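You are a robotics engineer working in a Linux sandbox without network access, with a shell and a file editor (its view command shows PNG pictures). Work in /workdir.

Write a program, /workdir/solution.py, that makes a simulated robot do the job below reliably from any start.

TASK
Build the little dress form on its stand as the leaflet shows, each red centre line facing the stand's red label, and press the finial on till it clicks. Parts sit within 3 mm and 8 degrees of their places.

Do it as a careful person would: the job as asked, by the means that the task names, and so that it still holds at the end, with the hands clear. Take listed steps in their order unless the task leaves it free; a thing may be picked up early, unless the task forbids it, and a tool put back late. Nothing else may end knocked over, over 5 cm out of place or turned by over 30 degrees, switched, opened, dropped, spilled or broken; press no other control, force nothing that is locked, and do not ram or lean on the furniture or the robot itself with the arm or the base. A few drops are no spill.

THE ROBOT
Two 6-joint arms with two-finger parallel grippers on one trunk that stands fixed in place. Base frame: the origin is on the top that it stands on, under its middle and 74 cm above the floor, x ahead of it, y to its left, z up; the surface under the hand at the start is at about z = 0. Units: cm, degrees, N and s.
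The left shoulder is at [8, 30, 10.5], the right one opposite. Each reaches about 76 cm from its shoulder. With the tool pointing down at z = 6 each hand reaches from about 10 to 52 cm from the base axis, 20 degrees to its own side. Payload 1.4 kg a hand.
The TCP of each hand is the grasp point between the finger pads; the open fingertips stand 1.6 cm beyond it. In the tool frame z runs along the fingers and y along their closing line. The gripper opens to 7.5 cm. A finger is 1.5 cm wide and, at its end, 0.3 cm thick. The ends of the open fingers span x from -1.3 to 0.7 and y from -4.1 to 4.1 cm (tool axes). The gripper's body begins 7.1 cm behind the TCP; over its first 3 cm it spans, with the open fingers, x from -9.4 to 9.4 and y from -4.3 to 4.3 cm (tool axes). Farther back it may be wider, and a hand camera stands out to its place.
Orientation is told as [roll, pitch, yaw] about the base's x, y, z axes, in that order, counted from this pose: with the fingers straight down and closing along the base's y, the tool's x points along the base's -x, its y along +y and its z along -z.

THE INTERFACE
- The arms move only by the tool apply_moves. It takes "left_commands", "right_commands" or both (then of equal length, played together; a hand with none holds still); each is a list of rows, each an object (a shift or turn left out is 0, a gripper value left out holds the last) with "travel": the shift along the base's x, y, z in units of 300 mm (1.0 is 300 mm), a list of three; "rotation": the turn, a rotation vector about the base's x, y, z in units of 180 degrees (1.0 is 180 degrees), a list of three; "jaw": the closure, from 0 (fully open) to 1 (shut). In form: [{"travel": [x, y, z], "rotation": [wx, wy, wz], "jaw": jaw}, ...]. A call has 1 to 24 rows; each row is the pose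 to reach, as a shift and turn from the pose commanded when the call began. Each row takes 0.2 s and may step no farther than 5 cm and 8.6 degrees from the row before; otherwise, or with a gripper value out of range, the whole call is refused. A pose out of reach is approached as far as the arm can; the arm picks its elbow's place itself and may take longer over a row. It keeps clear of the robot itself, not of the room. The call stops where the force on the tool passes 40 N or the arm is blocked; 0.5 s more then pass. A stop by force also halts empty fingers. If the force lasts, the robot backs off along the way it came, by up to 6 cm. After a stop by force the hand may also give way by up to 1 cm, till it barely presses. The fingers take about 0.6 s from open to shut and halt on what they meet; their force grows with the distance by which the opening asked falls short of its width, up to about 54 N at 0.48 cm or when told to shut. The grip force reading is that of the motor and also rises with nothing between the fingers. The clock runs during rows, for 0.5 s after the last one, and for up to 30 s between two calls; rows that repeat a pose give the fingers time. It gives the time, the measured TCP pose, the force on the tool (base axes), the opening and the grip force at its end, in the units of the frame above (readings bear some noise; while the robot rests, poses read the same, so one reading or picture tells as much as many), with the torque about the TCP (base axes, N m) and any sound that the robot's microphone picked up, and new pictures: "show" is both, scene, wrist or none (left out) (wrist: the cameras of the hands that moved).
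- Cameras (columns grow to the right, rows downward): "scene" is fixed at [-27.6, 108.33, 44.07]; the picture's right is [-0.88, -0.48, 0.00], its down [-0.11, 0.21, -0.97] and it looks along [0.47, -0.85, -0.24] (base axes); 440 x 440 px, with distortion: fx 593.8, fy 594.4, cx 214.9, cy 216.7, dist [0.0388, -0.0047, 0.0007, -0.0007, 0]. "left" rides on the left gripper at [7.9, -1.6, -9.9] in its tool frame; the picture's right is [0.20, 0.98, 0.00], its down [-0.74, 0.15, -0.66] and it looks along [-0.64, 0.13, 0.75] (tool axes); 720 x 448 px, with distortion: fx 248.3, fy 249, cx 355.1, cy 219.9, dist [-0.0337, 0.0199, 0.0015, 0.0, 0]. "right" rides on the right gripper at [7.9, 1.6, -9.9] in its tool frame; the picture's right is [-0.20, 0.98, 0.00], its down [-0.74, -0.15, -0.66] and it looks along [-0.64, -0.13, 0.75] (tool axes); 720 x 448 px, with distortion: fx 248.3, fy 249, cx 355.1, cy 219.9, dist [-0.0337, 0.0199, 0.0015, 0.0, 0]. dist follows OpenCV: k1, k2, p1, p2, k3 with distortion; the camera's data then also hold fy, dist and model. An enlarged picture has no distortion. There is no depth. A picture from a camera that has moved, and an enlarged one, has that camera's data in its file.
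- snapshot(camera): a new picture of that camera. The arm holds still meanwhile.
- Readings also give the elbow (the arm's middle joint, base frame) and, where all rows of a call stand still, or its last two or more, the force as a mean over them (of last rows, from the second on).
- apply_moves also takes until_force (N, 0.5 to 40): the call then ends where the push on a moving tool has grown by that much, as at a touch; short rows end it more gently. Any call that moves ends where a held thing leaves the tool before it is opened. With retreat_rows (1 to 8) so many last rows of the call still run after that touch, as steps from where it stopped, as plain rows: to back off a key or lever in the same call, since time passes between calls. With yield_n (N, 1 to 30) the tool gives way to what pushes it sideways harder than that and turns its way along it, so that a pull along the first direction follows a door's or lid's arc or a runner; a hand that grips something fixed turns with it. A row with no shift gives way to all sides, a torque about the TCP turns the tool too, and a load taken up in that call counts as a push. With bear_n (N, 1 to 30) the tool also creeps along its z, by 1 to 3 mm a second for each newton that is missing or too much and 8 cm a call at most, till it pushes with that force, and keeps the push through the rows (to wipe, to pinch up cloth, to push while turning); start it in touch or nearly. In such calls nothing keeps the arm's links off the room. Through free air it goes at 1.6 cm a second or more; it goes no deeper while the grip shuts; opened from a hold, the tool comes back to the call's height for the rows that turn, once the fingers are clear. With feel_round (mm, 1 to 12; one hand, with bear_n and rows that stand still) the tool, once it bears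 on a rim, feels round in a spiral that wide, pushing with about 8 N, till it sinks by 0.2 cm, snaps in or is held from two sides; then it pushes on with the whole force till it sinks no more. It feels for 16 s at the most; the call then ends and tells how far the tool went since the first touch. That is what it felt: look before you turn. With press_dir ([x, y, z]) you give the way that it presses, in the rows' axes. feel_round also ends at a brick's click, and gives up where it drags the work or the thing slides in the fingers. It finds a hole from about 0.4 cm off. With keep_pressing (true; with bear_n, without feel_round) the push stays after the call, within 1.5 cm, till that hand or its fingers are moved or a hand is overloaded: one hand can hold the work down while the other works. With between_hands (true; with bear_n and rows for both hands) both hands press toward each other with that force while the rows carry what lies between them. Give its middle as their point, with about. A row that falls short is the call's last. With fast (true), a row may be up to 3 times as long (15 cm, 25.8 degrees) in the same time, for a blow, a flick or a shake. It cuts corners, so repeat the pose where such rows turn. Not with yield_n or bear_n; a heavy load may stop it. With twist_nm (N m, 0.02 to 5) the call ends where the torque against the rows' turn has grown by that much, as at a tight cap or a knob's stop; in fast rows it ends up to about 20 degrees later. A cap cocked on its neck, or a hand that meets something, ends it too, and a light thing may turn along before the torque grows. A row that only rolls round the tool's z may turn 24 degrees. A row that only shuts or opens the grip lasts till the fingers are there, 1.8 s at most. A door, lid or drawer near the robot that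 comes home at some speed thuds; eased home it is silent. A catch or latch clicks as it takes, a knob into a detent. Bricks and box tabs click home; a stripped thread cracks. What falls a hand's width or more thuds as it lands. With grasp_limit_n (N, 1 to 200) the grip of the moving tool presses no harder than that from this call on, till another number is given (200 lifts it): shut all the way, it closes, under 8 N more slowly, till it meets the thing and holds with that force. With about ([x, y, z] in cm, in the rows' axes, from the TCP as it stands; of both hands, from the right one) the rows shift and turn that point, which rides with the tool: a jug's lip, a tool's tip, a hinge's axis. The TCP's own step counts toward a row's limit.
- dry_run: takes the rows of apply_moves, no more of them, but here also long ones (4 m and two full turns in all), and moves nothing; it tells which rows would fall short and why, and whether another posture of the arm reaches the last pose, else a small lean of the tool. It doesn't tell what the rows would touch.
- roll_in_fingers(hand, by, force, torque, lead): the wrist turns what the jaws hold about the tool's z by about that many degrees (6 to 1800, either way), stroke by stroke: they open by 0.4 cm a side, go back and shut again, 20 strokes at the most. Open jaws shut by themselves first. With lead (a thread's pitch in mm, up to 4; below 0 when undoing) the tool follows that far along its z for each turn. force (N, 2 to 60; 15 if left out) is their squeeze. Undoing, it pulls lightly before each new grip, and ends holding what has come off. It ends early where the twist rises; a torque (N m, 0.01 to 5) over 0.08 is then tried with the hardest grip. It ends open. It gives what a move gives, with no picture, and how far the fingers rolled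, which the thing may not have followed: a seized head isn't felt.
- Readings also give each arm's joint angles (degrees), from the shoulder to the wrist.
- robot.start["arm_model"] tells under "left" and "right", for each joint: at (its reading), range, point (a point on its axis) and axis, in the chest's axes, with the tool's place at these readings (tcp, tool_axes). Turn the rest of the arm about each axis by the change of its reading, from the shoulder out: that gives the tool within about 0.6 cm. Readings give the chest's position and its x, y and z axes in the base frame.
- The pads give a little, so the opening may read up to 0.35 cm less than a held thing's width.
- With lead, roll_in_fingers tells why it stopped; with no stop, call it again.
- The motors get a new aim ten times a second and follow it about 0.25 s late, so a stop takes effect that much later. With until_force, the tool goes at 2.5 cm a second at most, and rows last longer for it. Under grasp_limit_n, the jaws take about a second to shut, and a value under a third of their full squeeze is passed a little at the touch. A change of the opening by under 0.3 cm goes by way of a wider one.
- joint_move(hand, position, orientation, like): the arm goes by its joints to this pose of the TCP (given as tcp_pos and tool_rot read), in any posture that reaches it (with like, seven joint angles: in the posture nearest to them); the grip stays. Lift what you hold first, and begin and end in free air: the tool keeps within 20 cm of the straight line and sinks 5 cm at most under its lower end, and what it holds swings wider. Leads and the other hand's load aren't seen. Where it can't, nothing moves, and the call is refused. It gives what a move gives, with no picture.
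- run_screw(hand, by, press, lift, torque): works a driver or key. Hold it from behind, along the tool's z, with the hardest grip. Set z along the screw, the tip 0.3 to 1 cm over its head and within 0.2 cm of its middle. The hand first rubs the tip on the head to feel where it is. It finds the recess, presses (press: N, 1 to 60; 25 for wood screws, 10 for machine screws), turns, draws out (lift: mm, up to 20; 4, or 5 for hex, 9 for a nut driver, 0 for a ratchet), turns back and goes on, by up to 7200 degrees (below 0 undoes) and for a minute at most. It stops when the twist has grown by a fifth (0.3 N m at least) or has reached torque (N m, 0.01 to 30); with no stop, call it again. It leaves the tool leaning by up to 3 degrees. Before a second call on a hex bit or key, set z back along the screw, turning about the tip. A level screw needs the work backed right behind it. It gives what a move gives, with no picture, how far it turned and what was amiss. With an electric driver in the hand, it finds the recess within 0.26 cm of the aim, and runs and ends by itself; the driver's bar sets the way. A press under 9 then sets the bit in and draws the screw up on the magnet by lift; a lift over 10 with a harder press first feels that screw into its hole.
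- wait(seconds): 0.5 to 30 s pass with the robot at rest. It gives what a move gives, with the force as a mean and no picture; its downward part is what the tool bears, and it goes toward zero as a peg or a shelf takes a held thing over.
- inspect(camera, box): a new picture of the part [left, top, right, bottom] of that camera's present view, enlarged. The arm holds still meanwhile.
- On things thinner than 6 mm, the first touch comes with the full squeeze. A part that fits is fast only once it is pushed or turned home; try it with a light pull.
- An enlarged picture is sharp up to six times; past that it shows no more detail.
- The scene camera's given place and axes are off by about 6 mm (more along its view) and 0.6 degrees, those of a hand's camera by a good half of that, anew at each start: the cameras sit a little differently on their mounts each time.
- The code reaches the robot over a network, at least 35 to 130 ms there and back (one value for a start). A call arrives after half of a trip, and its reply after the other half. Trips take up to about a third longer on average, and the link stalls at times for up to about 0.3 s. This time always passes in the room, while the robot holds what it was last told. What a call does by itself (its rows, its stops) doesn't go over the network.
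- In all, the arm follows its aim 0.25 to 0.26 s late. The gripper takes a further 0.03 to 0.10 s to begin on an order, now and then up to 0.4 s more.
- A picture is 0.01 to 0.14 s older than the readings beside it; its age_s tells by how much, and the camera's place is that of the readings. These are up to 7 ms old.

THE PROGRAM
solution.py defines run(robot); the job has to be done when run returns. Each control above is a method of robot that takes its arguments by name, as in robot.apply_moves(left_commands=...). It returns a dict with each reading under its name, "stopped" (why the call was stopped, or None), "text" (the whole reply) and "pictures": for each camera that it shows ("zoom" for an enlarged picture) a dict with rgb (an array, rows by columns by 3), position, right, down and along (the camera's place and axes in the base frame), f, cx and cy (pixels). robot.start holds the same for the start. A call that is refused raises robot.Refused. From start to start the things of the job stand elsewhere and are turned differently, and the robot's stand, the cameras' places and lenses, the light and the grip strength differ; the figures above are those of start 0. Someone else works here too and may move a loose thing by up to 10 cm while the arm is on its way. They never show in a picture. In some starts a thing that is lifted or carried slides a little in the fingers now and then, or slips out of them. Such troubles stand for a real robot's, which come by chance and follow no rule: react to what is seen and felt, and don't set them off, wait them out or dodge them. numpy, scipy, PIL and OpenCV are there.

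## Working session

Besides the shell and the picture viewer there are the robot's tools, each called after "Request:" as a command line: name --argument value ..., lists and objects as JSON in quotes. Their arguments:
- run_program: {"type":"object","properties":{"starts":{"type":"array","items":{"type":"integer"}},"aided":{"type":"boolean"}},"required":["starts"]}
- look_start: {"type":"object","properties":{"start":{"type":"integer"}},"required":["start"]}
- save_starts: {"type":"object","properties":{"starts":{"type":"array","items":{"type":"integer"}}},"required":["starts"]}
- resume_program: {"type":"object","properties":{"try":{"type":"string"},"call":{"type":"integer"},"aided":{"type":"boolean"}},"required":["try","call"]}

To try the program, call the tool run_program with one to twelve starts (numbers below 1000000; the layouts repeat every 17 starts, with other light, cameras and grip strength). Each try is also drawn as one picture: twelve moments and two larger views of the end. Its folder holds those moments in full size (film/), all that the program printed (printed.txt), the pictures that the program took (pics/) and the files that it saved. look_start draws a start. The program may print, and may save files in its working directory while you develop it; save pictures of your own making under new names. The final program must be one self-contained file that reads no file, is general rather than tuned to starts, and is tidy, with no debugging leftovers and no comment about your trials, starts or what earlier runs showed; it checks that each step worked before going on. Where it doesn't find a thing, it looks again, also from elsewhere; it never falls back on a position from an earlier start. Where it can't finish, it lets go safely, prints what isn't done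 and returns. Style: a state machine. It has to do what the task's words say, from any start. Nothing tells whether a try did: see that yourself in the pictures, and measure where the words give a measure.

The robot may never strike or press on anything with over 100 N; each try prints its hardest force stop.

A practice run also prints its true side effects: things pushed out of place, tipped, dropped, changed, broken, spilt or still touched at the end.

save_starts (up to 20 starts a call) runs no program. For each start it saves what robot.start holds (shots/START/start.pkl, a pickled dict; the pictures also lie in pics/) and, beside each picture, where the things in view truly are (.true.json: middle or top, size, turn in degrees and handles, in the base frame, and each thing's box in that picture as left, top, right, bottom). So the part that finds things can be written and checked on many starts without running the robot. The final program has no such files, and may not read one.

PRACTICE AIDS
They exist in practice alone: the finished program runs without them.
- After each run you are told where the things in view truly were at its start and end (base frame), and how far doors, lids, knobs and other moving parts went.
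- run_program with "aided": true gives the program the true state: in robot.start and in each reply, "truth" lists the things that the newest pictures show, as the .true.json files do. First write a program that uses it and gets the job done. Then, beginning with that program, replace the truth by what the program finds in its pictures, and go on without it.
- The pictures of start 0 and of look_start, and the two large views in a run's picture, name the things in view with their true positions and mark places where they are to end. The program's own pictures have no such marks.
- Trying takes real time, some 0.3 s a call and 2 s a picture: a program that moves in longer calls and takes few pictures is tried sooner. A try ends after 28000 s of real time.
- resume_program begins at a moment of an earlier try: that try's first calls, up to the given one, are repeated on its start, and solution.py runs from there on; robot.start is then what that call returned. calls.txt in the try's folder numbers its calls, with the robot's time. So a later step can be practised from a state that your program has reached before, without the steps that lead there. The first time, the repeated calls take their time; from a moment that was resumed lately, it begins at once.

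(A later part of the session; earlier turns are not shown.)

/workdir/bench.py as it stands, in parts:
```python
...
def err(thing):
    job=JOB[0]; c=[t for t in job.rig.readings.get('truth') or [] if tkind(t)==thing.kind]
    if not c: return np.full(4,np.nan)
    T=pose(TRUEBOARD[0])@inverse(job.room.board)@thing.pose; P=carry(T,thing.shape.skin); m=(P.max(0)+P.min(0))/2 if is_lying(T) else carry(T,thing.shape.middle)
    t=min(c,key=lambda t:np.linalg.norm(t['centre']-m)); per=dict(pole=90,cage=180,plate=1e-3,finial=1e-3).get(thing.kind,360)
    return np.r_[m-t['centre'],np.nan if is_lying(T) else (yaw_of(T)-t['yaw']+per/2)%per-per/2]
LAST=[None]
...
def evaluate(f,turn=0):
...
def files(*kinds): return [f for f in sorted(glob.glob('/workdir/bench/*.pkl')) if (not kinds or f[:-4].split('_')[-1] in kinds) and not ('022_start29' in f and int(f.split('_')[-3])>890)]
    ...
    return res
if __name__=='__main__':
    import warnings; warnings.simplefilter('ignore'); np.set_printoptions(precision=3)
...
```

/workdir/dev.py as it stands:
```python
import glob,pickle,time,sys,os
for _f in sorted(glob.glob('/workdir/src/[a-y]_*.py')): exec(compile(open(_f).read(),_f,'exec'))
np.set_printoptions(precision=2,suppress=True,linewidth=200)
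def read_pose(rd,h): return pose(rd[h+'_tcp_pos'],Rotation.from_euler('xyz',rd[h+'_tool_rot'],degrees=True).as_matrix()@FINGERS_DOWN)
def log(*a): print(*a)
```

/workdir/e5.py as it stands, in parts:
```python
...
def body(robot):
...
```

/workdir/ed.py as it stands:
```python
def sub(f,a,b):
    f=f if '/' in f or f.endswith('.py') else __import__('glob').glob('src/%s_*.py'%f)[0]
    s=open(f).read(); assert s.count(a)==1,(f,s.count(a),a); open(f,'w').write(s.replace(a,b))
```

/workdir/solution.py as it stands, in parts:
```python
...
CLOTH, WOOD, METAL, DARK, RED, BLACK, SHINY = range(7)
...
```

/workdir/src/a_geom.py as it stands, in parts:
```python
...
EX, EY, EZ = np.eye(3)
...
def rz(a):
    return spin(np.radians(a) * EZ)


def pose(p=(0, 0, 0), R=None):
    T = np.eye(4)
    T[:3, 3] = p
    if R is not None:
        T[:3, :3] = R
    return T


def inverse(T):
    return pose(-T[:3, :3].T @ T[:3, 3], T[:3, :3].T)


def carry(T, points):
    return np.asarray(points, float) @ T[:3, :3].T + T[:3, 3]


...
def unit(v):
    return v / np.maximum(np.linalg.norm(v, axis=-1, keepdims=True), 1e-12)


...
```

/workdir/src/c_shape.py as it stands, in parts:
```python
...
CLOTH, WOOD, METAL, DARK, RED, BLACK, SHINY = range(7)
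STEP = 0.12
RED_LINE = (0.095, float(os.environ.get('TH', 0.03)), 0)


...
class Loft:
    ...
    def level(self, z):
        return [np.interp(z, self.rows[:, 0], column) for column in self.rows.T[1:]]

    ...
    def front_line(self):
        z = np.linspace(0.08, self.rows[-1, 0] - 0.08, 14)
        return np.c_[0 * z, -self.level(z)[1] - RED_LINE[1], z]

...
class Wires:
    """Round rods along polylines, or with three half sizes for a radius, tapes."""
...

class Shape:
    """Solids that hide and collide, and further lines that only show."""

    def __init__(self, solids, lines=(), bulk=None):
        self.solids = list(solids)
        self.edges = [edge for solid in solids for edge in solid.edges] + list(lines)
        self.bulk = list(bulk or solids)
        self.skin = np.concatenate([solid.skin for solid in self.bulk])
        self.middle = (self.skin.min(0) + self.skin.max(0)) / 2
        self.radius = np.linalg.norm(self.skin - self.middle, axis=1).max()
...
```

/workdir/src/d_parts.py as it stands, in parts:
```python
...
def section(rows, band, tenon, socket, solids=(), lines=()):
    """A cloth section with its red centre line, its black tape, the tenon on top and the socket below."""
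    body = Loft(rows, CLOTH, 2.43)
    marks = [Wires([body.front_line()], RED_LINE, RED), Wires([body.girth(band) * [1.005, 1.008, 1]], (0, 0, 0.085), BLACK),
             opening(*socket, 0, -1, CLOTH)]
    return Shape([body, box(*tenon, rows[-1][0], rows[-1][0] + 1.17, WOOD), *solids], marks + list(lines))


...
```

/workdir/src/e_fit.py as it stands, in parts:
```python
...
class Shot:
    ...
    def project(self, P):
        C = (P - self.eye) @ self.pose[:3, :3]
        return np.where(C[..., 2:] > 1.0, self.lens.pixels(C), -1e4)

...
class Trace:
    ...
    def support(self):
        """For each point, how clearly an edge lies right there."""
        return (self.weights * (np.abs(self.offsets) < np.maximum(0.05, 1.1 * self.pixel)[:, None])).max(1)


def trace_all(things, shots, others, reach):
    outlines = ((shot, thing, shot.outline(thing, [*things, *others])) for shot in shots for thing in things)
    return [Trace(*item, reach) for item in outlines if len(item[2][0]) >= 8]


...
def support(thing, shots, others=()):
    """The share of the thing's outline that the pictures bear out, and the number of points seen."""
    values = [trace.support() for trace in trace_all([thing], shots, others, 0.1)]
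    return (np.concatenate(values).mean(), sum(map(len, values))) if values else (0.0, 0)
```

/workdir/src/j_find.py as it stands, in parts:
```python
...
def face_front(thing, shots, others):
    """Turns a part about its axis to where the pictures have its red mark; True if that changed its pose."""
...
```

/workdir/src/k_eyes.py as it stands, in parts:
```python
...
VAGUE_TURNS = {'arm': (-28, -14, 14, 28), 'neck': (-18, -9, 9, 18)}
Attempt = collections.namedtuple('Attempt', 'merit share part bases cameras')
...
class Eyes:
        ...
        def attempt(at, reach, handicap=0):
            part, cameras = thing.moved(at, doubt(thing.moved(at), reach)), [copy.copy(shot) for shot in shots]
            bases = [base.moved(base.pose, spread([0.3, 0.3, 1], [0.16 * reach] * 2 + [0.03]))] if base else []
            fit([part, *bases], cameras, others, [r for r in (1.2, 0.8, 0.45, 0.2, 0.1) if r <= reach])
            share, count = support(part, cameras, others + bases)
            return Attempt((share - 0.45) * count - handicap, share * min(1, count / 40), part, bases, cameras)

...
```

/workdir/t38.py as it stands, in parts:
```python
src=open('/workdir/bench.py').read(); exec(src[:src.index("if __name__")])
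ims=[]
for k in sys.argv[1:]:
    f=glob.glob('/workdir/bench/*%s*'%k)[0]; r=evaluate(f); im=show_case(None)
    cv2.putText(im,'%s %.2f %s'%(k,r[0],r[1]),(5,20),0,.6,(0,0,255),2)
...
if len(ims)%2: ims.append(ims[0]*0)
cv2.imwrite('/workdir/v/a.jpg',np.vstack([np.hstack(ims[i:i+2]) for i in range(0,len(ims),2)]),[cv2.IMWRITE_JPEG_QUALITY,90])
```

```bash
cd /workdir; cat > t39.py <<'E'
src=open('/workdir/bench.py').read(); exec(src[:src.index("if __name__")])
ims=[]
for k in sys.argv[1:]:
    f=glob.glob('/workdir/bench/*%s*'%k)[0]; r=evaluate(f); kind,s,trial,cams,others=LAST[0]
    th=trial[0]; th.pose=th.pose@pose(R=rz(-r[1][3]))
    for c in cams:
        line=carry(th.pose,th.shape.solids[0].front_line()); uv=c.project(line); m=uv.mean(0); h=max(np.ptp(uv,axis=0).max()*.65,40); z=240/h
        M=np.array([[z,0,240-z*m[0]],[0,z,240-z*m[1]]]); im=cv2.warpAffine(np.ascontiguousarray(c.lens.rgb[...,::-1]),M,(480,480),flags=cv2.INTER_CUBIC)
        for tr in trace_all([th],[c],others,0.1):
            for u,s,p in zip(c.project(tr.P),tr.support(),tr.paint):
                u=M@np.r_[u,1]; cv2.circle(im,(int(u[0]*16),int(u[1]*16)),24,(255,255,0) if p==RED else (0,255,0) if s>.4 else (255,0,255),-1,cv2.LINE_AA,4)
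        fc=np.degrees(np.arccos(unit(c.eye-line[7])@th.pose[:3,:3]@-EY))
        cv2.putText(im,'%s err %.1f view %.0f'%(k,r[1][3],fc),(5,20),0,.6,(0,0,255),2); ims.append(im)
while len(ims)%3: ims.append(ims[0]*0)
cv2.imwrite('/workdir/v/a.jpg',np.vstack([np.hstack(ims[i:i+3]) for i in range(0,len(ims),3)]),[cv2.IMWRITE_JPEG_QUALITY,90])
E
OMP_NUM_THREADS=1 python3 t39.py 27_0529 27_0542 27_0561 27_0580 27_0587 27_0548 2>/dev/null
```

```text
(no output)
```

View /workdir/v/a.jpg

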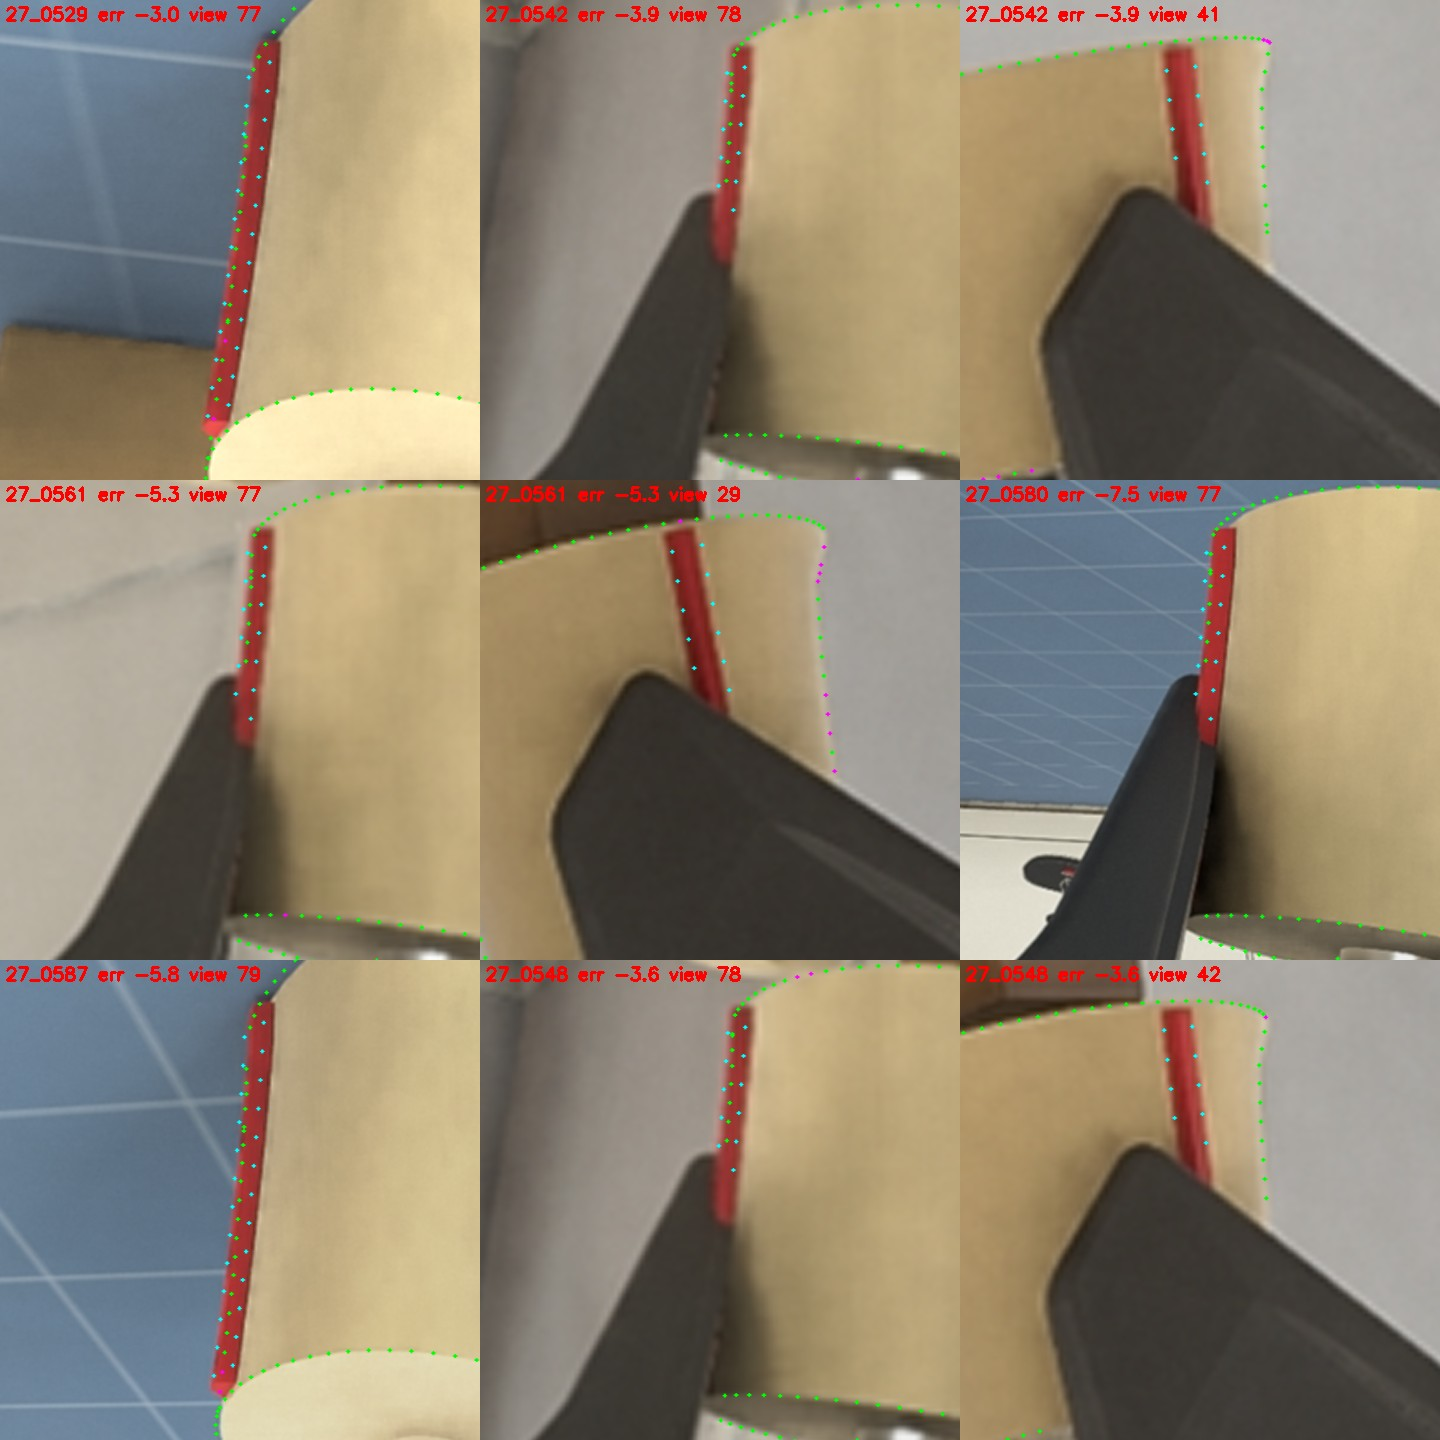

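```bash
cd /workdir; cat > /tmp/ed1.py <<'E'
from ed import sub
sub('c','''-self.level(z)[1] - RED_LINE[1], z]''','''-self.level(z)[1] - float(os.environ.get('OFF', 0.01)), z]''')
sub('c','''RED_LINE = (0.095, float(os.environ.get('TH', 0.03)), 0)
''','')
sub('c','''class Shape:
''','''class CentreLine(Wires):
    """The red line down the front of a section; it tells nothing when seen from the side."""

    def __init__(self, body):
        super().__init__([body.front_line()], (0.095, float(os.environ.get('TH', 0.02)), 0), RED)

    def outline(self, eye):
        points, normals, rim = super().outline(eye)
        seen = unit(points - eye)[:, 1] > float(os.environ.get('FC', 0.35))
        return points[seen], normals[seen], rim[seen]


class Shape:
''')
s=open('src/d_parts.py').read().replace('Wires([body.front_line()], RED_LINE, RED)','CentreLine(body)'); open('src/d_parts.py','w').write(s)
E
PYTHONPATH=. python3 /tmp/ed1.py; for p in "0.0 0.02" "0.015 0.02" "0.0 0.035" "-0.015 0.02"; do set -- $p; echo OFF $1 TH $2; OFF=$1 TH=$2 OMP_NUM_THREADS=1 python3 bench.py 0 neck waist; done
```

```text
OFF 0.0 TH 0.02
  ! 022_start27_0529_confirm_neck.pkl 0.74 [ 0.042 -0.014  0.033 -4.68 ]
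  ! 022_start27_0561_load_neck.pkl 0.75 [-0.046  0.221 -0.05  -5.456]
  ! 022_start27_0580_load_neck.pkl 0.73 [-0.161  0.062  0.027 79.595]
  ! 022_start27_0587_confirm_neck.pkl 0.71 [ 0.098  0.026 -0.006 14.098]
  ! 022_start29_0144_confirm_neck.pkl 0.92 [ 0.023 -0.032 -0.014  4.535]
('confirm', 'neck') 13 support 0.822 rms [0.054 0.046 0.016 4.423] rel 0 t 0.24
('confirm', 'waist') 4 support 0.828 rms [0.026 0.036 0.02  0.531] rel 0 t 0.06
('load', 'neck') 28 support 0.806 rms [ 0.057  0.084  0.046 15.119] rel [0.128 0.254 0.094 1.551] t 0.66
('load', 'waist') 16 support 0.787 rms [0.087 0.058 0.048 0.23 ] rel [0.036 0.05  0.055 0.337] t 0.17
('seen', 'neck') 4 support 0.605 rms [0.068 0.102 0.032 0.553] rel [0.036 0.06  0.084 0.584] t 1.99
('seen', 'waist') 4 support 0.703 rms [0.093 0.042 0.064 0.28 ] rel [0.025 0.028 0.02  0.151] t 0.17
OFF 0.015 TH 0.02
  ! 022_start27_0529_confirm_neck.pkl 0.72 [ 0.045 -0.011  0.032 -3.99 ]
  ! 022_start27_0561_load_neck.pkl 0.76 [-0.046  0.214 -0.047 -5.777]
  ! 022_start27_0566_load_neck.pkl 0.69 [ -0.035   0.103  -0.043 -14.694]
  ! 022_start27_0587_confirm_neck.pkl 0.69 [ 0.004  0.013  0.033 -9.049]
  ! 022_start29_0144_confirm_neck.pkl 0.92 [ 0.023 -0.032 -0.014  4.535]
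('confirm', 'neck') 13 support 0.820 rms [0.047 0.045 0.018 3.153] rel 0 t 0.22
('confirm', 'waist') 4 support 0.828 rms [0.026 0.036 0.02  0.551] rel 0 t 0.06
('load', 'neck') 28 support 0.810 rms [0.051 0.084 0.046 3.125] rel [0.128 0.253 0.095 3.377] t 0.68
('load', 'waist') 16 support 0.786 rms [0.088 0.058 0.048 0.242] rel [0.036 0.05  0.055 0.333] t 0.18
('seen', 'neck') 4 support 0.605 rms [0.075 0.101 0.03  0.525] rel [0.038 0.058 0.087 0.594] t 1.93
('seen', 'waist') 4 support 0.703 rms [0.093 0.042 0.064 0.301] rel [0.025 0.028 0.02  0.129] t 0.17
OFF 0.0 TH 0.035
  ! 022_start27_0529_confirm_neck.pkl 0.72 [ 0.045 -0.013  0.03  -9.908]
  ! 022_start27_0548_load_neck.pkl 0.79 [ 0.081  0.054  0.017 -4.8  ]
  ! 022_start27_0554_load_neck.pkl 0.8 [-0.028  0.08  -0.065 -3.559]
  ! 022_start27_0561_load_neck.pkl 0.75 [ -0.03    0.194  -0.049 -14.934]
  ! 022_start27_0566_load_neck.pkl 0.75 [ -0.035   0.102  -0.043 -14.741]
  ! 022_start27_0570_load_neck.pkl 0.75 [ -0.015   0.178  -0.063 -13.037]
  ! 022_start27_0580_load_neck.pkl 0.73 [-0.157  0.06   0.026 79.64 ]
  ! 022_start27_0587_confirm_neck.pkl 0.71 [ 0.097  0.026 -0.006 13.978]
  ! 022_start29_0144_confirm_neck.pkl 0.92 [ 0.023 -0.032 -0.014  4.535]
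('confirm', 'neck') 13 support 0.815 rms [0.054 0.045 0.015 5.073] rel 0 t 0.25
('confirm', 'waist') 4 support 0.823 rms [0.026 0.036 0.02  0.532] rel 0 t 0.06
('load', 'neck') 28 support 0.790 rms [ 0.058  0.082  0.046 15.816] rel [0.129 0.256 0.096 5.004] t 1.17
('load', 'waist') 16 support 0.782 rms [0.088 0.059 0.048 0.243] rel [0.036 0.051 0.055 0.362] t 0.17
('seen', 'neck') 4 support 0.580 rms [0.076 0.102 0.029 0.728] rel [0.039 0.06  0.087 0.759] t 1.83
('seen', 'waist') 4 support 0.695 rms [0.094 0.042 0.064 0.299] rel [0.025 0.028 0.019 0.182] t 0.17
OFF -0.015 TH 0.02
  ! 020_start22_0047_confirm_neck.pkl 0.75 [ 0.059 -0.079  0.008  3.721]
  ! 020_start22_0061_load_neck.pkl 0.93 [ 0.073 -0.032 -0.041  4.256]
  ! 020_start22_0068_confirm_neck.pkl 0.78 [ 0.114 -0.037  0.015  3.841]
  ! 022_start27_0529_confirm_neck.pkl 0.55 [ 0.026 -0.004  0.037 76.704]
  ! 022_start27_0548_load_neck.pkl 0.79 [ 0.067  0.056  0.018 -7.99 ]
  ! 022_start27_0554_load_neck.pkl 0.8 [-0.046  0.086 -0.063 -6.564]
  ! 022_start27_0580_load_neck.pkl 0.73 [-0.162  0.062  0.027 79.564]
  ! 022_start27_0587_confirm_neck.pkl 0.71 [ 0.096  0.025 -0.006 13.857]
  ! 022_start29_0144_confirm_neck.pkl 0.92 [ 0.023 -0.032 -0.014  4.535]
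('confirm', 'neck') 13 support 0.802 rms [ 0.053  0.045  0.016 21.735] rel 0 t 0.24
('confirm', 'waist') 4 support 0.823 rms [0.026 0.036 0.019 0.5  ] rel 0 t 0.06
('load', 'neck') 28 support 0.792 rms [ 0.057  0.086  0.046 15.203] rel [0.129 0.255 0.095 2.432] t 1.16
('load', 'waist') 16 support 0.784 rms [0.086 0.058 0.048 0.229] rel [0.036 0.051 0.055 0.371] t 0.18
('seen', 'neck') 4 support 0.580 rms [0.067 0.103 0.031 0.773] rel [0.036 0.062 0.085 0.756] t 1.86
('seen', 'waist') 4 support 0.695 rms [0.094 0.044 0.066 0.279] rel [0.024 0.029 0.018 0.304] t 0.17
```

```bash
cd /workdir; cat > /tmp/ed1.py <<'E'
from ed import sub
s=open('src/c_shape.py').read(); a=s.index('class CentreLine'); b=s.index('class Shape:')
s=s[:a]+'''class CentreLine(Wires):
    """The red line down the front of a section, which stands out as a ridge."""
    CORNERS = 0.095 * np.array([EX, -EX, -EY])

    def __init__(self, body):
        super().__init__([body.front_line()], 0.0, RED)

    def outline(self, eye):
        points, normals, rim = super().outline(eye)
        return points + self.CORNERS[(normals @ self.CORNERS.T).argmax(1)], normals, rim


'''+s[b:]
open('src/c_shape.py','w').write(s)
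E
PYTHONPATH=. python3 /tmp/ed1.py; for p in 0 -0.02 ; do echo OFF $p; OFF=$p OMP_NUM_THREADS=1 python3 bench.py 0 neck waist; done
cat > t40.py <<'E'
src=open('/workdir/bench.py').read(); exec(src[:src.index("if __name__")])
rows=[]
for f in files('neck'):
    if 'seen' in f: continue
    r=evaluate(f); kind,s,trial,cams,others=LAST[0]; th=trial[0]
    if not abs(r[1][3])<8: continue
    c=cams[0]
    for tr in trace_all([th],[c],others,0.12):
        P=carry(inverse(th.pose),tr.P); N=tr.N@th.pose[:3,:3]; o=tr.offsets[:,0]; w=tr.weights[:,0]
        ok=(tr.paint==CLOTH)&(np.abs(N[:,2])<.5)&(w>.5)&(np.abs(o)<.1)&tr.rim
        rows+=list(np.c_[np.degrees(np.arctan2(P[ok,1],np.abs(P[ok,0]))),P[ok,2],o[ok]])
R=np.array(rows)
for a in range(-90,90,30):
    print(a,[ '%.3f(%d)'%(np.median(R[m,2]),m.sum()) if m.any() else '-' for z in (0,.3,.7,1.3,1.9) for m in [(R[:,0]>=a)&(R[:,0]<a+30)&(R[:,1]>=z)&(R[:,1]<z+.5)]])
E
OFF=0 OMP_NUM_THREADS=1 python3 t40.py 2>/dev/null
```

```text
OFF 0
  ! 022_start27_0529_confirm_neck.pkl 0.54 [ 0.037 -0.003  0.033 87.141]
  ! 022_start27_0561_load_neck.pkl 0.75 [-0.049  0.215 -0.052 -4.867]
  ! 022_start27_0566_load_neck.pkl 0.76 [-0.041  0.11  -0.04  -3.666]
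  ! 022_start27_0580_load_neck.pkl 0.9 [ 0.031 -0.073 -0.    -5.852]
  ! 022_start27_0587_confirm_neck.pkl 0.74 [ 0.001  0.016  0.035 -4.064]
('confirm', 'neck') 13 support 0.815 rms [ 0.046  0.045  0.018 24.2  ] rel 0 t 0.21
('confirm', 'waist') 4 support 0.830 rms [0.027 0.034 0.023 0.489] rel 0 t 0.05
('load', 'neck') 28 support 0.815 rms [0.052 0.088 0.051 1.881] rel [0.105 0.257 0.093 1.563] t 0.58
('load', 'waist') 16 support 0.793 rms [0.088 0.058 0.046 0.231] rel [0.037 0.05  0.056 0.337] t 0.15
('seen', 'neck') 4 support 0.610 rms [0.056 0.101 0.04  0.606] rel [0.032 0.05  0.071 0.573] t 1.78
('seen', 'waist') 4 support 0.708 rms [0.093 0.04  0.061 0.282] rel [0.026 0.028 0.025 0.144] t 0.14
OFF -0.02
  ! 022_start27_0548_load_neck.pkl 0.81 [ 0.072  0.064  0.014 -4.191]
  ! 022_start27_0580_load_neck.pkl 0.73 [-0.152  0.057  0.026 85.479]
  ! 022_start27_0587_confirm_neck.pkl 0.76 [-0.015  0.015  0.044 -3.979]
('confirm', 'neck') 13 support 0.835 rms [0.046 0.045 0.02  1.384] rel 0 t 0.20
('confirm', 'waist') 4 support 0.830 rms [0.027 0.037 0.019 0.535] rel 0 t 0.06
('load', 'neck') 28 support 0.808 rms [ 0.056  0.088  0.051 16.204] rel [0.105 0.257 0.091 1.463] t 0.59
('load', 'waist') 16 support 0.792 rms [0.087 0.056 0.048 0.265] rel [0.037 0.051 0.053 0.361] t 0.16
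('seen', 'neck') 4 support 0.612 rms [0.048 0.103 0.041 0.632] rel [0.027 0.053 0.068 0.614] t 1.61
('seen', 'waist') 4 support 0.708 rms [0.09  0.039 0.065 0.277] rel [0.028 0.028 0.019 0.167] t 0.15
-90 ['-0.007(117)', '0.020(32)', '0.022(8)', '-0.019(4)', '0.014(4)']
-60 ['-0.004(88)', '-0.005(11)', '-0.008(5)', '-0.073(10)', '-0.007(12)']
-30 ['-0.003(117)', '-0.005(53)', '0.067(26)', '-0.025(48)', '0.000(47)']
0 ['-0.008(99)', '-0.010(99)', '0.003(79)', '-0.004(38)', '-0.002(44)']
30 ['-0.005(47)', '-0.013(34)', '-0.009(26)', '-0.013(8)', '-0.012(12)']
60 ['0.000(12)', '-0.004(10)', '0.000(15)', '-', '-']
```

```bash
cd /workdir; cat > /tmp/ed1.py <<'E'
from ed import sub
sub('c','''-self.level(z)[1] - float(os.environ.get('OFF', 0.01)), z]''','''0.015 - self.level(z)[1], z]''')
sub('k','''            first = attempt(at, reach, 2 * len(attempts) ** 0.5)
            if face_front(first.part, first.cameras, others + first.bases):
                first = attempt(first.part.pose, reach)
            attempts += [first] + [attempt(first.part.pose @ pose(R=rz(turn)), 0.5, 3 + abs(turn) / 6)
                                   for turn in VAGUE_TURNS.get(thing.kind, ())]
''','''            late = 2 * len(attempts) ** 0.5
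            fresh = [attempt(at, reach, late)]
            part = copy.copy(fresh[0].part)
            if face_front(part, fresh[0].cameras, others + fresh[0].bases):
                fresh.append(attempt(part.pose, reach, late - 4))
            attempts += fresh + [attempt(option.part.pose @ pose(R=rz(turn)), 0.5, late + 3 + abs(turn) / 6)
                                 for option in fresh for turn in VAGUE_TURNS.get(thing.kind, ())]
''')
E
PYTHONPATH=. python3 /tmp/ed1.py; grep -n "front_line" src/*.py; for t in 0 12 ; do echo TURN $t; OMP_NUM_THREADS=1 python3 bench.py $t neck arm plate; done
```

```text
src/c_shape.py:119:    def front_line(self):
src/c_shape.py:176:        super().__init__([body.front_line()], 0.0, RED)
src/j_find.py:116:MARKS = {kind: (SHAPES[kind].solids[0].front_line(), -EY, sweep)
TURN 0
  ! 019_start20_0448_confirm_arm.pkl 0.76 [ -0.016  -0.044   0.011 -18.124]
  ! 021_start22_0557_confirm_arm.pkl 0.49 [-0.017  0.04   0.046 -0.109]
  ! 021_start22_0696_load_plate.pkl 0.53 [-0.494 -0.177  0.045  0.   ]
  ! 022_start27_0358_confirm_arm.pkl 0.65 [ 0.163 -0.002 -0.019 16.609]
  ! 022_start27_0381_load_arm.pkl 0.5 [0.061 0.027 0.008 8.809]
  ! 022_start27_0469_confirm_arm.pkl 0.78 [ 0.075 -0.099 -0.035 -5.76 ]
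  ! 022_start27_0561_load_neck.pkl 0.76 [-0.046  0.223 -0.056 -3.675]
  ! 022_start27_0580_load_neck.pkl 0.88 [ 0.028 -0.072  0.    -4.94 ]
  ! 022_start27_0587_confirm_neck.pkl 0.75 [-0.016  0.015  0.044 -4.501]
  ! 022_start27_0775_seen_arm.pkl 0.89 [ 0.078  0.087 -0.029 -5.115]
  ! 022_start27_0780_seen_arm.pkl 0.65 [ 0.026  0.036 -0.013 -5.618]
  ! 022_start29_0653_confirm_arm.pkl 0.51 [ 0.094 -0.103 -0.032  7.286]
  ! 022_start29_0874_seen_arm.pkl 0.6 [ 0.377  0.179 -0.211  0.116]
('confirm', 'arm') 34 support 0.732 rms [0.093 0.104 0.051 5.216] rel 0 t 0.15
('confirm', 'neck') 13 support 0.833 rms [0.046 0.045 0.02  1.483] rel 0 t 0.18
('confirm', 'plate') 10 support 0.885 rms [0.064 0.056 0.012 0.   ] rel 0 t 0.04
('load', 'arm') 47 support 0.798 rms [0.057 0.075 0.04  1.566] rel [0.052 0.054 0.073 0.841] t 0.48
('load', 'neck') 28 support 0.814 rms [0.049 0.088 0.05  1.521] rel [0.105 0.257 0.091 1.241] t 0.60
('load', 'plate') 19 support 0.730 rms [0.123 0.09  0.053 0.   ] rel [0.137 0.045 0.034 0.345] t 0.20
('seen', 'arm') 16 support 0.768 rms [0.121 0.087 0.063 2.25 ] rel [0.148 0.079 0.073 2.311] t 0.48
('seen', 'neck') 4 support 0.612 rms [0.049 0.102 0.041 0.634] rel [0.028 0.052 0.069 0.608] t 1.77
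('seen', 'plate') 4 support 0.755 rms [0.037 0.06  0.058 0.   ] rel [0.052 0.059 0.02  0.368] t 0.10
TURN 12
  ! 019_start20_0376_confirm_arm.pkl 0.92 [-0.063  0.083 -0.028  7.646]
  ! 019_start20_0424_confirm_arm.pkl 0.75 [ 0.03  -0.149 -0.086 14.719]
  ! 019_start20_0436_load_arm.pkl 0.97 [ 0.132  0.071 -0.03  10.455]
  ! 019_start20_0443_confirm_arm.pkl 0.87 [ 0.076  0.138 -0.02  10.436]
  ! 019_start20_0448_confirm_arm.pkl 0.75 [ -0.004  -0.042   0.001 -18.327]
  ! 019_start20_0472_load_arm.pkl 0.79 [ 0.031  0.115 -0.028 -3.863]
  ! 019_start20_0483_load_arm.pkl 0.84 [-0.022  0.02   0.019  9.899]
  ! 019_start20_0489_seen_arm.pkl 0.81 [0.073 0.013 0.003 8.363]
  ! 019_start20_0662_seen_arm.pkl 0.83 [ 0.29  -0.078 -0.077  7.746]
  ! 021_start22_0534_load_arm.pkl 0.65 [-0.022  0.034  0.023  6.727]
  ! 021_start22_0545_load_arm.pkl 0.72 [-0.121 -0.112 -0.024 11.673]
  ! 021_start22_0551_seen_arm.pkl 0.73 [-0.131 -0.013  0.004 11.264]
  ! 021_start22_0557_confirm_arm.pkl 0.49 [-0.017  0.041  0.046  0.201]
  ! 021_start22_0581_confirm_arm.pkl 0.72 [ 0.035 -0.116 -0.083  9.326]
  ! 021_start22_0618_load_arm.pkl 0.75 [ 0.017  0.028  0.052 10.129]
  ! 021_start22_0624_seen_arm.pkl 0.74 [0.023 0.012 0.043 9.77 ]
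  ! 021_start22_0778_seen_arm.pkl 0.84 [-0.053 -0.047 -0.022 -5.23 ]
  ! 022_start27_0358_confirm_arm.pkl 0.65 [ 0.186  0.072  0.006 27.32 ]
  ! 022_start27_0381_load_arm.pkl 0.51 [ 0.063  0.067 -0.002 21.22 ]
  ! 022_start27_0388_confirm_arm.pkl 0.67 [ 0.054  0.146 -0.041 12.43 ]
  ! 022_start27_0393_confirm_arm.pkl 0.6 [ 0.056  0.11  -0.045 11.085]
  ! 022_start27_0429_load_arm.pkl 0.78 [  0.105  -0.046  -0.001 -12.355]
  ! 022_start27_0457_load_arm.pkl 0.74 [ 0.101  0.051  0.129 21.335]
  ! 022_start27_0469_confirm_arm.pkl 0.77 [ 0.239 -0.418 -0.124 10.964]
  ! 022_start27_0506_load_arm.pkl 0.79 [ 0.022  0.115 -0.048 -3.687]
  ! 022_start27_0517_load_arm.pkl 0.75 [0.083 0.077 0.03  7.922]
  ! 022_start27_0523_seen_arm.pkl 0.71 [ 0.117  0.094 -0.     5.893]
  ! 022_start27_0542_load_neck.pkl 0.78 [-0.028 -0.025  0.011 -7.12 ]
  ! 022_start27_0780_seen_arm.pkl 0.67 [-0.069  0.065  0.013 -9.969]
  ! 022_start29_0579_confirm_arm.pkl 0.9 [-0.059  0.067 -0.005  6.96 ]
  ! 022_start29_0624_seen_arm.pkl 0.77 [0.018 0.02  0.025 3.765]
  ! 022_start29_0632_confirm_arm.pkl 0.61 [-0.116 -0.054  0.171 18.338]
  ! 022_start29_0646_load_arm.pkl 0.95 [ 0.163 -0.012 -0.003 11.433]
  ! 022_start29_0653_confirm_arm.pkl 0.51 [ 0.113 -0.056 -0.02  14.102]
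  ! 022_start29_0660_confirm_arm.pkl 0.72 [ 0.202 -0.137 -0.128 18.163]
  ! 022_start29_0708_load_arm.pkl 0.78 [ 0.012 -0.033 -0.005 10.871]
  ! 022_start29_0714_seen_arm.pkl 0.73 [ 0.043 -0.155  0.033  9.565]
  ! 022_start29_0874_seen_arm.pkl 0.61 [ 0.417  0.211 -0.248  0.128]
  ! 022_start29_0879_seen_arm.pkl 0.73 [ 0.424 -0.25  -0.145  9.797]
  ! 022_start29_0884_confirm_arm.pkl 0.71 [ 0.231  0.005 -0.063 12.64 ]
('confirm', 'arm') 34 support 0.730 rms [ 0.111  0.126  0.06  10.611] rel 0 t 0.13
('confirm', 'neck') 13 support 0.833 rms [0.047 0.045 0.018 1.409] rel 0 t 0.16
('confirm', 'plate') 10 support 0.886 rms [0.064 0.056 0.012 0.   ] rel 0 t 0.03
('load', 'arm') 47 support 0.792 rms [0.061 0.073 0.039 6.643] rel [0.06  0.055 0.072 4.921] t 0.43
('load', 'neck') 28 support 0.816 rms [0.05  0.084 0.051 2.074] rel [0.105 0.259 0.09  2.253] t 0.53
('load', 'plate') 19 support 0.743 rms [0.048 0.08  0.052 0.   ] rel [0.045 0.034 0.032 0.338] t 0.19
('seen', 'arm') 16 support 0.767 rms [0.175 0.102 0.077 6.846] rel [0.19  0.101 0.081 6.865] t 0.42
('seen', 'neck') 4 support 0.612 rms [0.049 0.103 0.041 1.186] rel [0.028 0.052 0.068 1.031] t 1.49
('seen', 'plate') 4 support 0.757 rms [0.036 0.06  0.058 0.   ] rel [0.051 0.058 0.017 0.371] t 0.09
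```

```bash
cd /workdir; cat > /tmp/ed1.py <<'E'
from ed import sub
sub('e','''    """The share of the thing's outline that the pictures bear out, and the number of points seen."""
    values = [trace.support() for trace in trace_all([thing], shots, others, 0.1)]
    return (np.concatenate(values).mean(), sum(map(len, values))) if values else (0.0, 0)
''','''    """The share of the thing's outline that the pictures bear out, and a score in which marks count more than cloth."""
    traces = trace_all([thing], shots, others, 0.1)
    values = np.concatenate([[], *(trace.support() for trace in traces)])
    paint = np.concatenate([[], *(trace.paint for trace in traces)])
    return values.sum() / max(40, len(values)), (values - 0.45) @ np.where(paint == CLOTH, 0.3, 1)
''')
sub('k','''            share, count = support(part, cameras, others + bases)
            return Attempt((share - 0.45) * count - handicap, share * min(1, count / 40), part, bases, cameras)
''','''            share, merit = support(part, cameras, others + bases)
            return Attempt(merit - handicap, share, part, bases, cameras)
''')
E
PYTHONPATH=. python3 /tmp/ed1.py; OMP_NUM_THREADS=1 python3 bench.py 0 neck arm plate; OMP_NUM_THREADS=1 python3 t38.py 22_0696 22_0702 2>/dev/null; ls bench | grep plate | grep start22;  grep -A12 "== PRESENT plate" runs/021_start22/printed.txt | cut -c1-170
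```

```text
  ! 019_start20_0448_confirm_arm.pkl 0.76 [ -0.016  -0.044   0.011 -18.124]
  ! 021_start22_0557_confirm_arm.pkl 0.49 [-0.017  0.04   0.046 -0.109]
  ! 021_start22_0696_load_plate.pkl 0.53 [-0.494 -0.177  0.045  0.   ]
  ! 022_start27_0358_confirm_arm.pkl 0.65 [ 0.163 -0.002 -0.019 16.609]
  ! 022_start27_0375_load_arm.pkl 0.72 [-0.043  0.007 -0.033 10.811]
  ! 022_start27_0381_load_arm.pkl 0.5 [0.061 0.027 0.008 8.809]
  ! 022_start27_0469_confirm_arm.pkl 0.71 [ 0.256 -0.425 -0.098 13.515]
  ! 022_start27_0580_load_neck.pkl 0.88 [ 0.028 -0.072  0.    -4.94 ]
  ! 022_start27_0587_confirm_neck.pkl 0.75 [-0.016  0.015  0.044 -4.501]
  ! 022_start27_0775_seen_arm.pkl 0.89 [ 0.078  0.087 -0.029 -5.115]
  ! 022_start27_0780_seen_arm.pkl 0.65 [ 0.026  0.036 -0.013 -5.618]
  ! 022_start29_0653_confirm_arm.pkl 0.51 [ 0.094 -0.103 -0.032  7.286]
  ! 022_start29_0874_seen_arm.pkl 0.6 [ 0.377  0.179 -0.211  0.116]
('confirm', 'arm') 34 support 0.730 rms [0.102 0.126 0.053 5.722] rel 0 t 0.12
('confirm', 'neck') 13 support 0.833 rms [0.046 0.045 0.02  1.483] rel 0 t 0.16
('confirm', 'plate') 10 support 0.885 rms [0.064 0.056 0.012 0.   ] rel 0 t 0.04
('load', 'arm') 47 support 0.797 rms [0.057 0.075 0.04  2.245] rel [0.052 0.054 0.073 1.961] t 0.41
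('load', 'neck') 28 support 0.814 rms [0.049 0.089 0.05  1.383] rel [0.105 0.257 0.091 1.499] t 0.51
('load', 'plate') 19 support 0.730 rms [0.123 0.09  0.053 0.   ] rel [0.137 0.045 0.034 0.345] t 0.17
('seen', 'arm') 16 support 0.768 rms [0.121 0.087 0.063 2.25 ] rel [0.148 0.079 0.073 2.311] t 0.41
('seen', 'neck') 4 support 0.612 rms [0.049 0.102 0.041 0.634] rel [0.028 0.052 0.069 0.608] t 1.44
('seen', 'plate') 4 support 0.755 rms [0.037 0.06  0.058 0.   ] rel [0.052 0.059 0.02  0.368] t 0.09
020_start22_0075_confirm_plate.pkl
020_start22_0087_load_plate.pkl
020_start22_0094_confirm_plate.pkl
021_start22_0680_confirm_plate.pkl
021_start22_0696_load_plate.pkl
021_start22_0704_load_plate.pkl
021_start22_0709_load_plate.pkl
021_start22_0715_load_plate.pkl
021_start22_0721_seen_plate.pkl
== PRESENT plate call 687 clock 903.9 real 1162 cpu 37
      refit 0.54 #696 plate [ 31.69 -12.11  31.65] yaw 45.7 lean 0.8 TRUE d[-0.48 -0.2   0.05] yaw 14 tilt 0 (own yaw 46)
   measure [0.39 3.69 0.85] base 0.64 [-0.2 -0.3  0. ]
   slid 0.53 1.4
== LINE_UP plate call 696 clock 918.7 real 1189 cpu 40
   settle [-0.07 -0.04  1.96] [1.1 1.1 2.9]
   settle [0.01 0.06 1.88] [-0.5 -1.1 -0.8]
   settle [0.05 0.02 1.88] [-0.1  0.3  0.6]
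      refit 0.74 #704 plate [ 32.44 -11.68  29.76] yaw 45.8 lean 0.9 TRUE d[-0.04 -0.07 -0.04] yaw 14 tilt 1 (own yaw 46)
   measure [0.54 1.79 0.75] base 0.64 [ 0.4  0.4 -0.3]
   slid 0.54 0.8
== ENTER plate call 705 clock 927.5 real 1203 cpu 40
   push 1.12 [-0.07 -0.05  1.14] [0.6 0.  1.1]
```

```bash
cd /workdir; cat > t41.py <<'E'
src=open('/workdir/bench.py').read(); exec(src[:src.index("if __name__")])
_s=support
def support(thing,shots,others=()):
    r=_s(thing,shots,others); tr=trace_all([thing],shots,others,.1)
    print('   ',np.round(r,2),err(thing),[('%.1f/%d'%(t.support()[t.paint!=CLOTH].sum(),(t.paint!=CLOTH).sum())) for t in tr]); return r
for k in sys.argv[1:]:
    print(k); evaluate(glob.glob('/workdir/bench/*%s*'%k)[0])
E
OMP_NUM_THREADS=1 python3 t41.py 20_0448 27_0375 27_0457 27_0464 22_0696 2>/dev/null;  OMP_NUM_THREADS=1 python3 t38.py 22_0696 20_0448 27_0381 2>/dev/null
```

```text
20_0448
    [ 0.74 14.15] [ 0.05  0.05 -0.01 -5.47] ['0.0/0']
    [ 0.75 20.81] [ -0.02  -0.05   0.01 -18.54] ['14.3/19']
    [ 0.76 20.67] [ -0.02  -0.04   0.01 -18.12] ['13.8/18']
    [ 0.73 13.99] [ 0.08  0.09 -0.03 -1.07] ['0.0/0']
    [ 0.69 11.68] [ 0.07  0.2  -0.04 18.69] ['0.0/0']
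27_0375
    [ 0.72 25.26] [-0.04  0.01 -0.03 10.81] ['0.0/0', '43.9/84']
    [ 0.55 -4.38] [  0.02  -0.11  -0.02 -15.63] ['0.0/0', '18.6/84']
    [ 0.73 27.78] [-0.01  0.02 -0.03 -0.64] ['0.0/0', '44.2/84']
    [0.58 5.62] [-0.08 -0.02 -0.04 23.86] ['0.0/0', '32.1/84']
    [ 0.47 -5.05] [-0.13  0.01 -0.04 35.74] ['0.0/0', '28.6/84']
27_0457
    [ 0.66 15.04] [ 0.12  0.06  0.13 25.18] ['29.4/56']
    [ 0.74 35.42] [0.06 0.07 0.09 0.64] ['55.1/66']
    [ 0.73 24.38] [ 0.06  0.04  0.11 13.57] ['32.5/43']
    [ 0.67 18.71] [ 0.18  0.08  0.15 38.1 ] ['35.0/58']
    [0.6  8.78] [ 0.25  0.13  0.15 49.48] ['24.8/54']
27_0464
    [ 0.59 13.75] [ 0.28  0.   -0.02 22.46] ['38.8/73']
    [ 0.64 28.69] [ 0.11  0.02 -0.    0.79] ['62.4/92']
    [ 0.64 29.21] [ 0.11  0.02 -0.01  1.1 ] ['62.9/92']
    [0.54 5.6 ] [ 0.39  0.04 -0.03 36.04] ['30.6/70']
    [0.54 5.63] [ 0.42  0.05 -0.03 38.2 ] ['30.8/70']
22_0696
    [ 0.53 17.44] [-0.49 -0.18  0.04  0.  ] ['91.0/126', '19.6/81']
    [  0.25 -42.44] [-1.09  0.03  0.07  0.  ] ['40.9/142', '10.2/66']
    [ 0.52 15.66] [-0.52 -0.17  0.04  0.  ] ['90.2/126', '19.5/83']
    [  0.29 -32.32] [-0.87 -0.11  0.04 -0.  ] ['53.0/140', '7.8/67']
    [ 0.53 17.59] [-0.5  -0.18  0.04  0.  ] ['91.6/127', '19.6/81']
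    [  0.24 -44.41] [-0.6  -0.9  -0.63   nan] ['24.0/80', '27.0/132']
    [  0.2  -48.15] [-0.56 -0.34  0.12  0.  ] ['19.5/75', '19.2/118']
    [  0.35 -22.48] [-0.33 -0.95 -0.01 -0.  ] ['46.9/134', '31.9/91']
    [  0.31 -22.46] [-0.01 -0.03  0.23   nan] ['26.4/89', '25.0/75']
```

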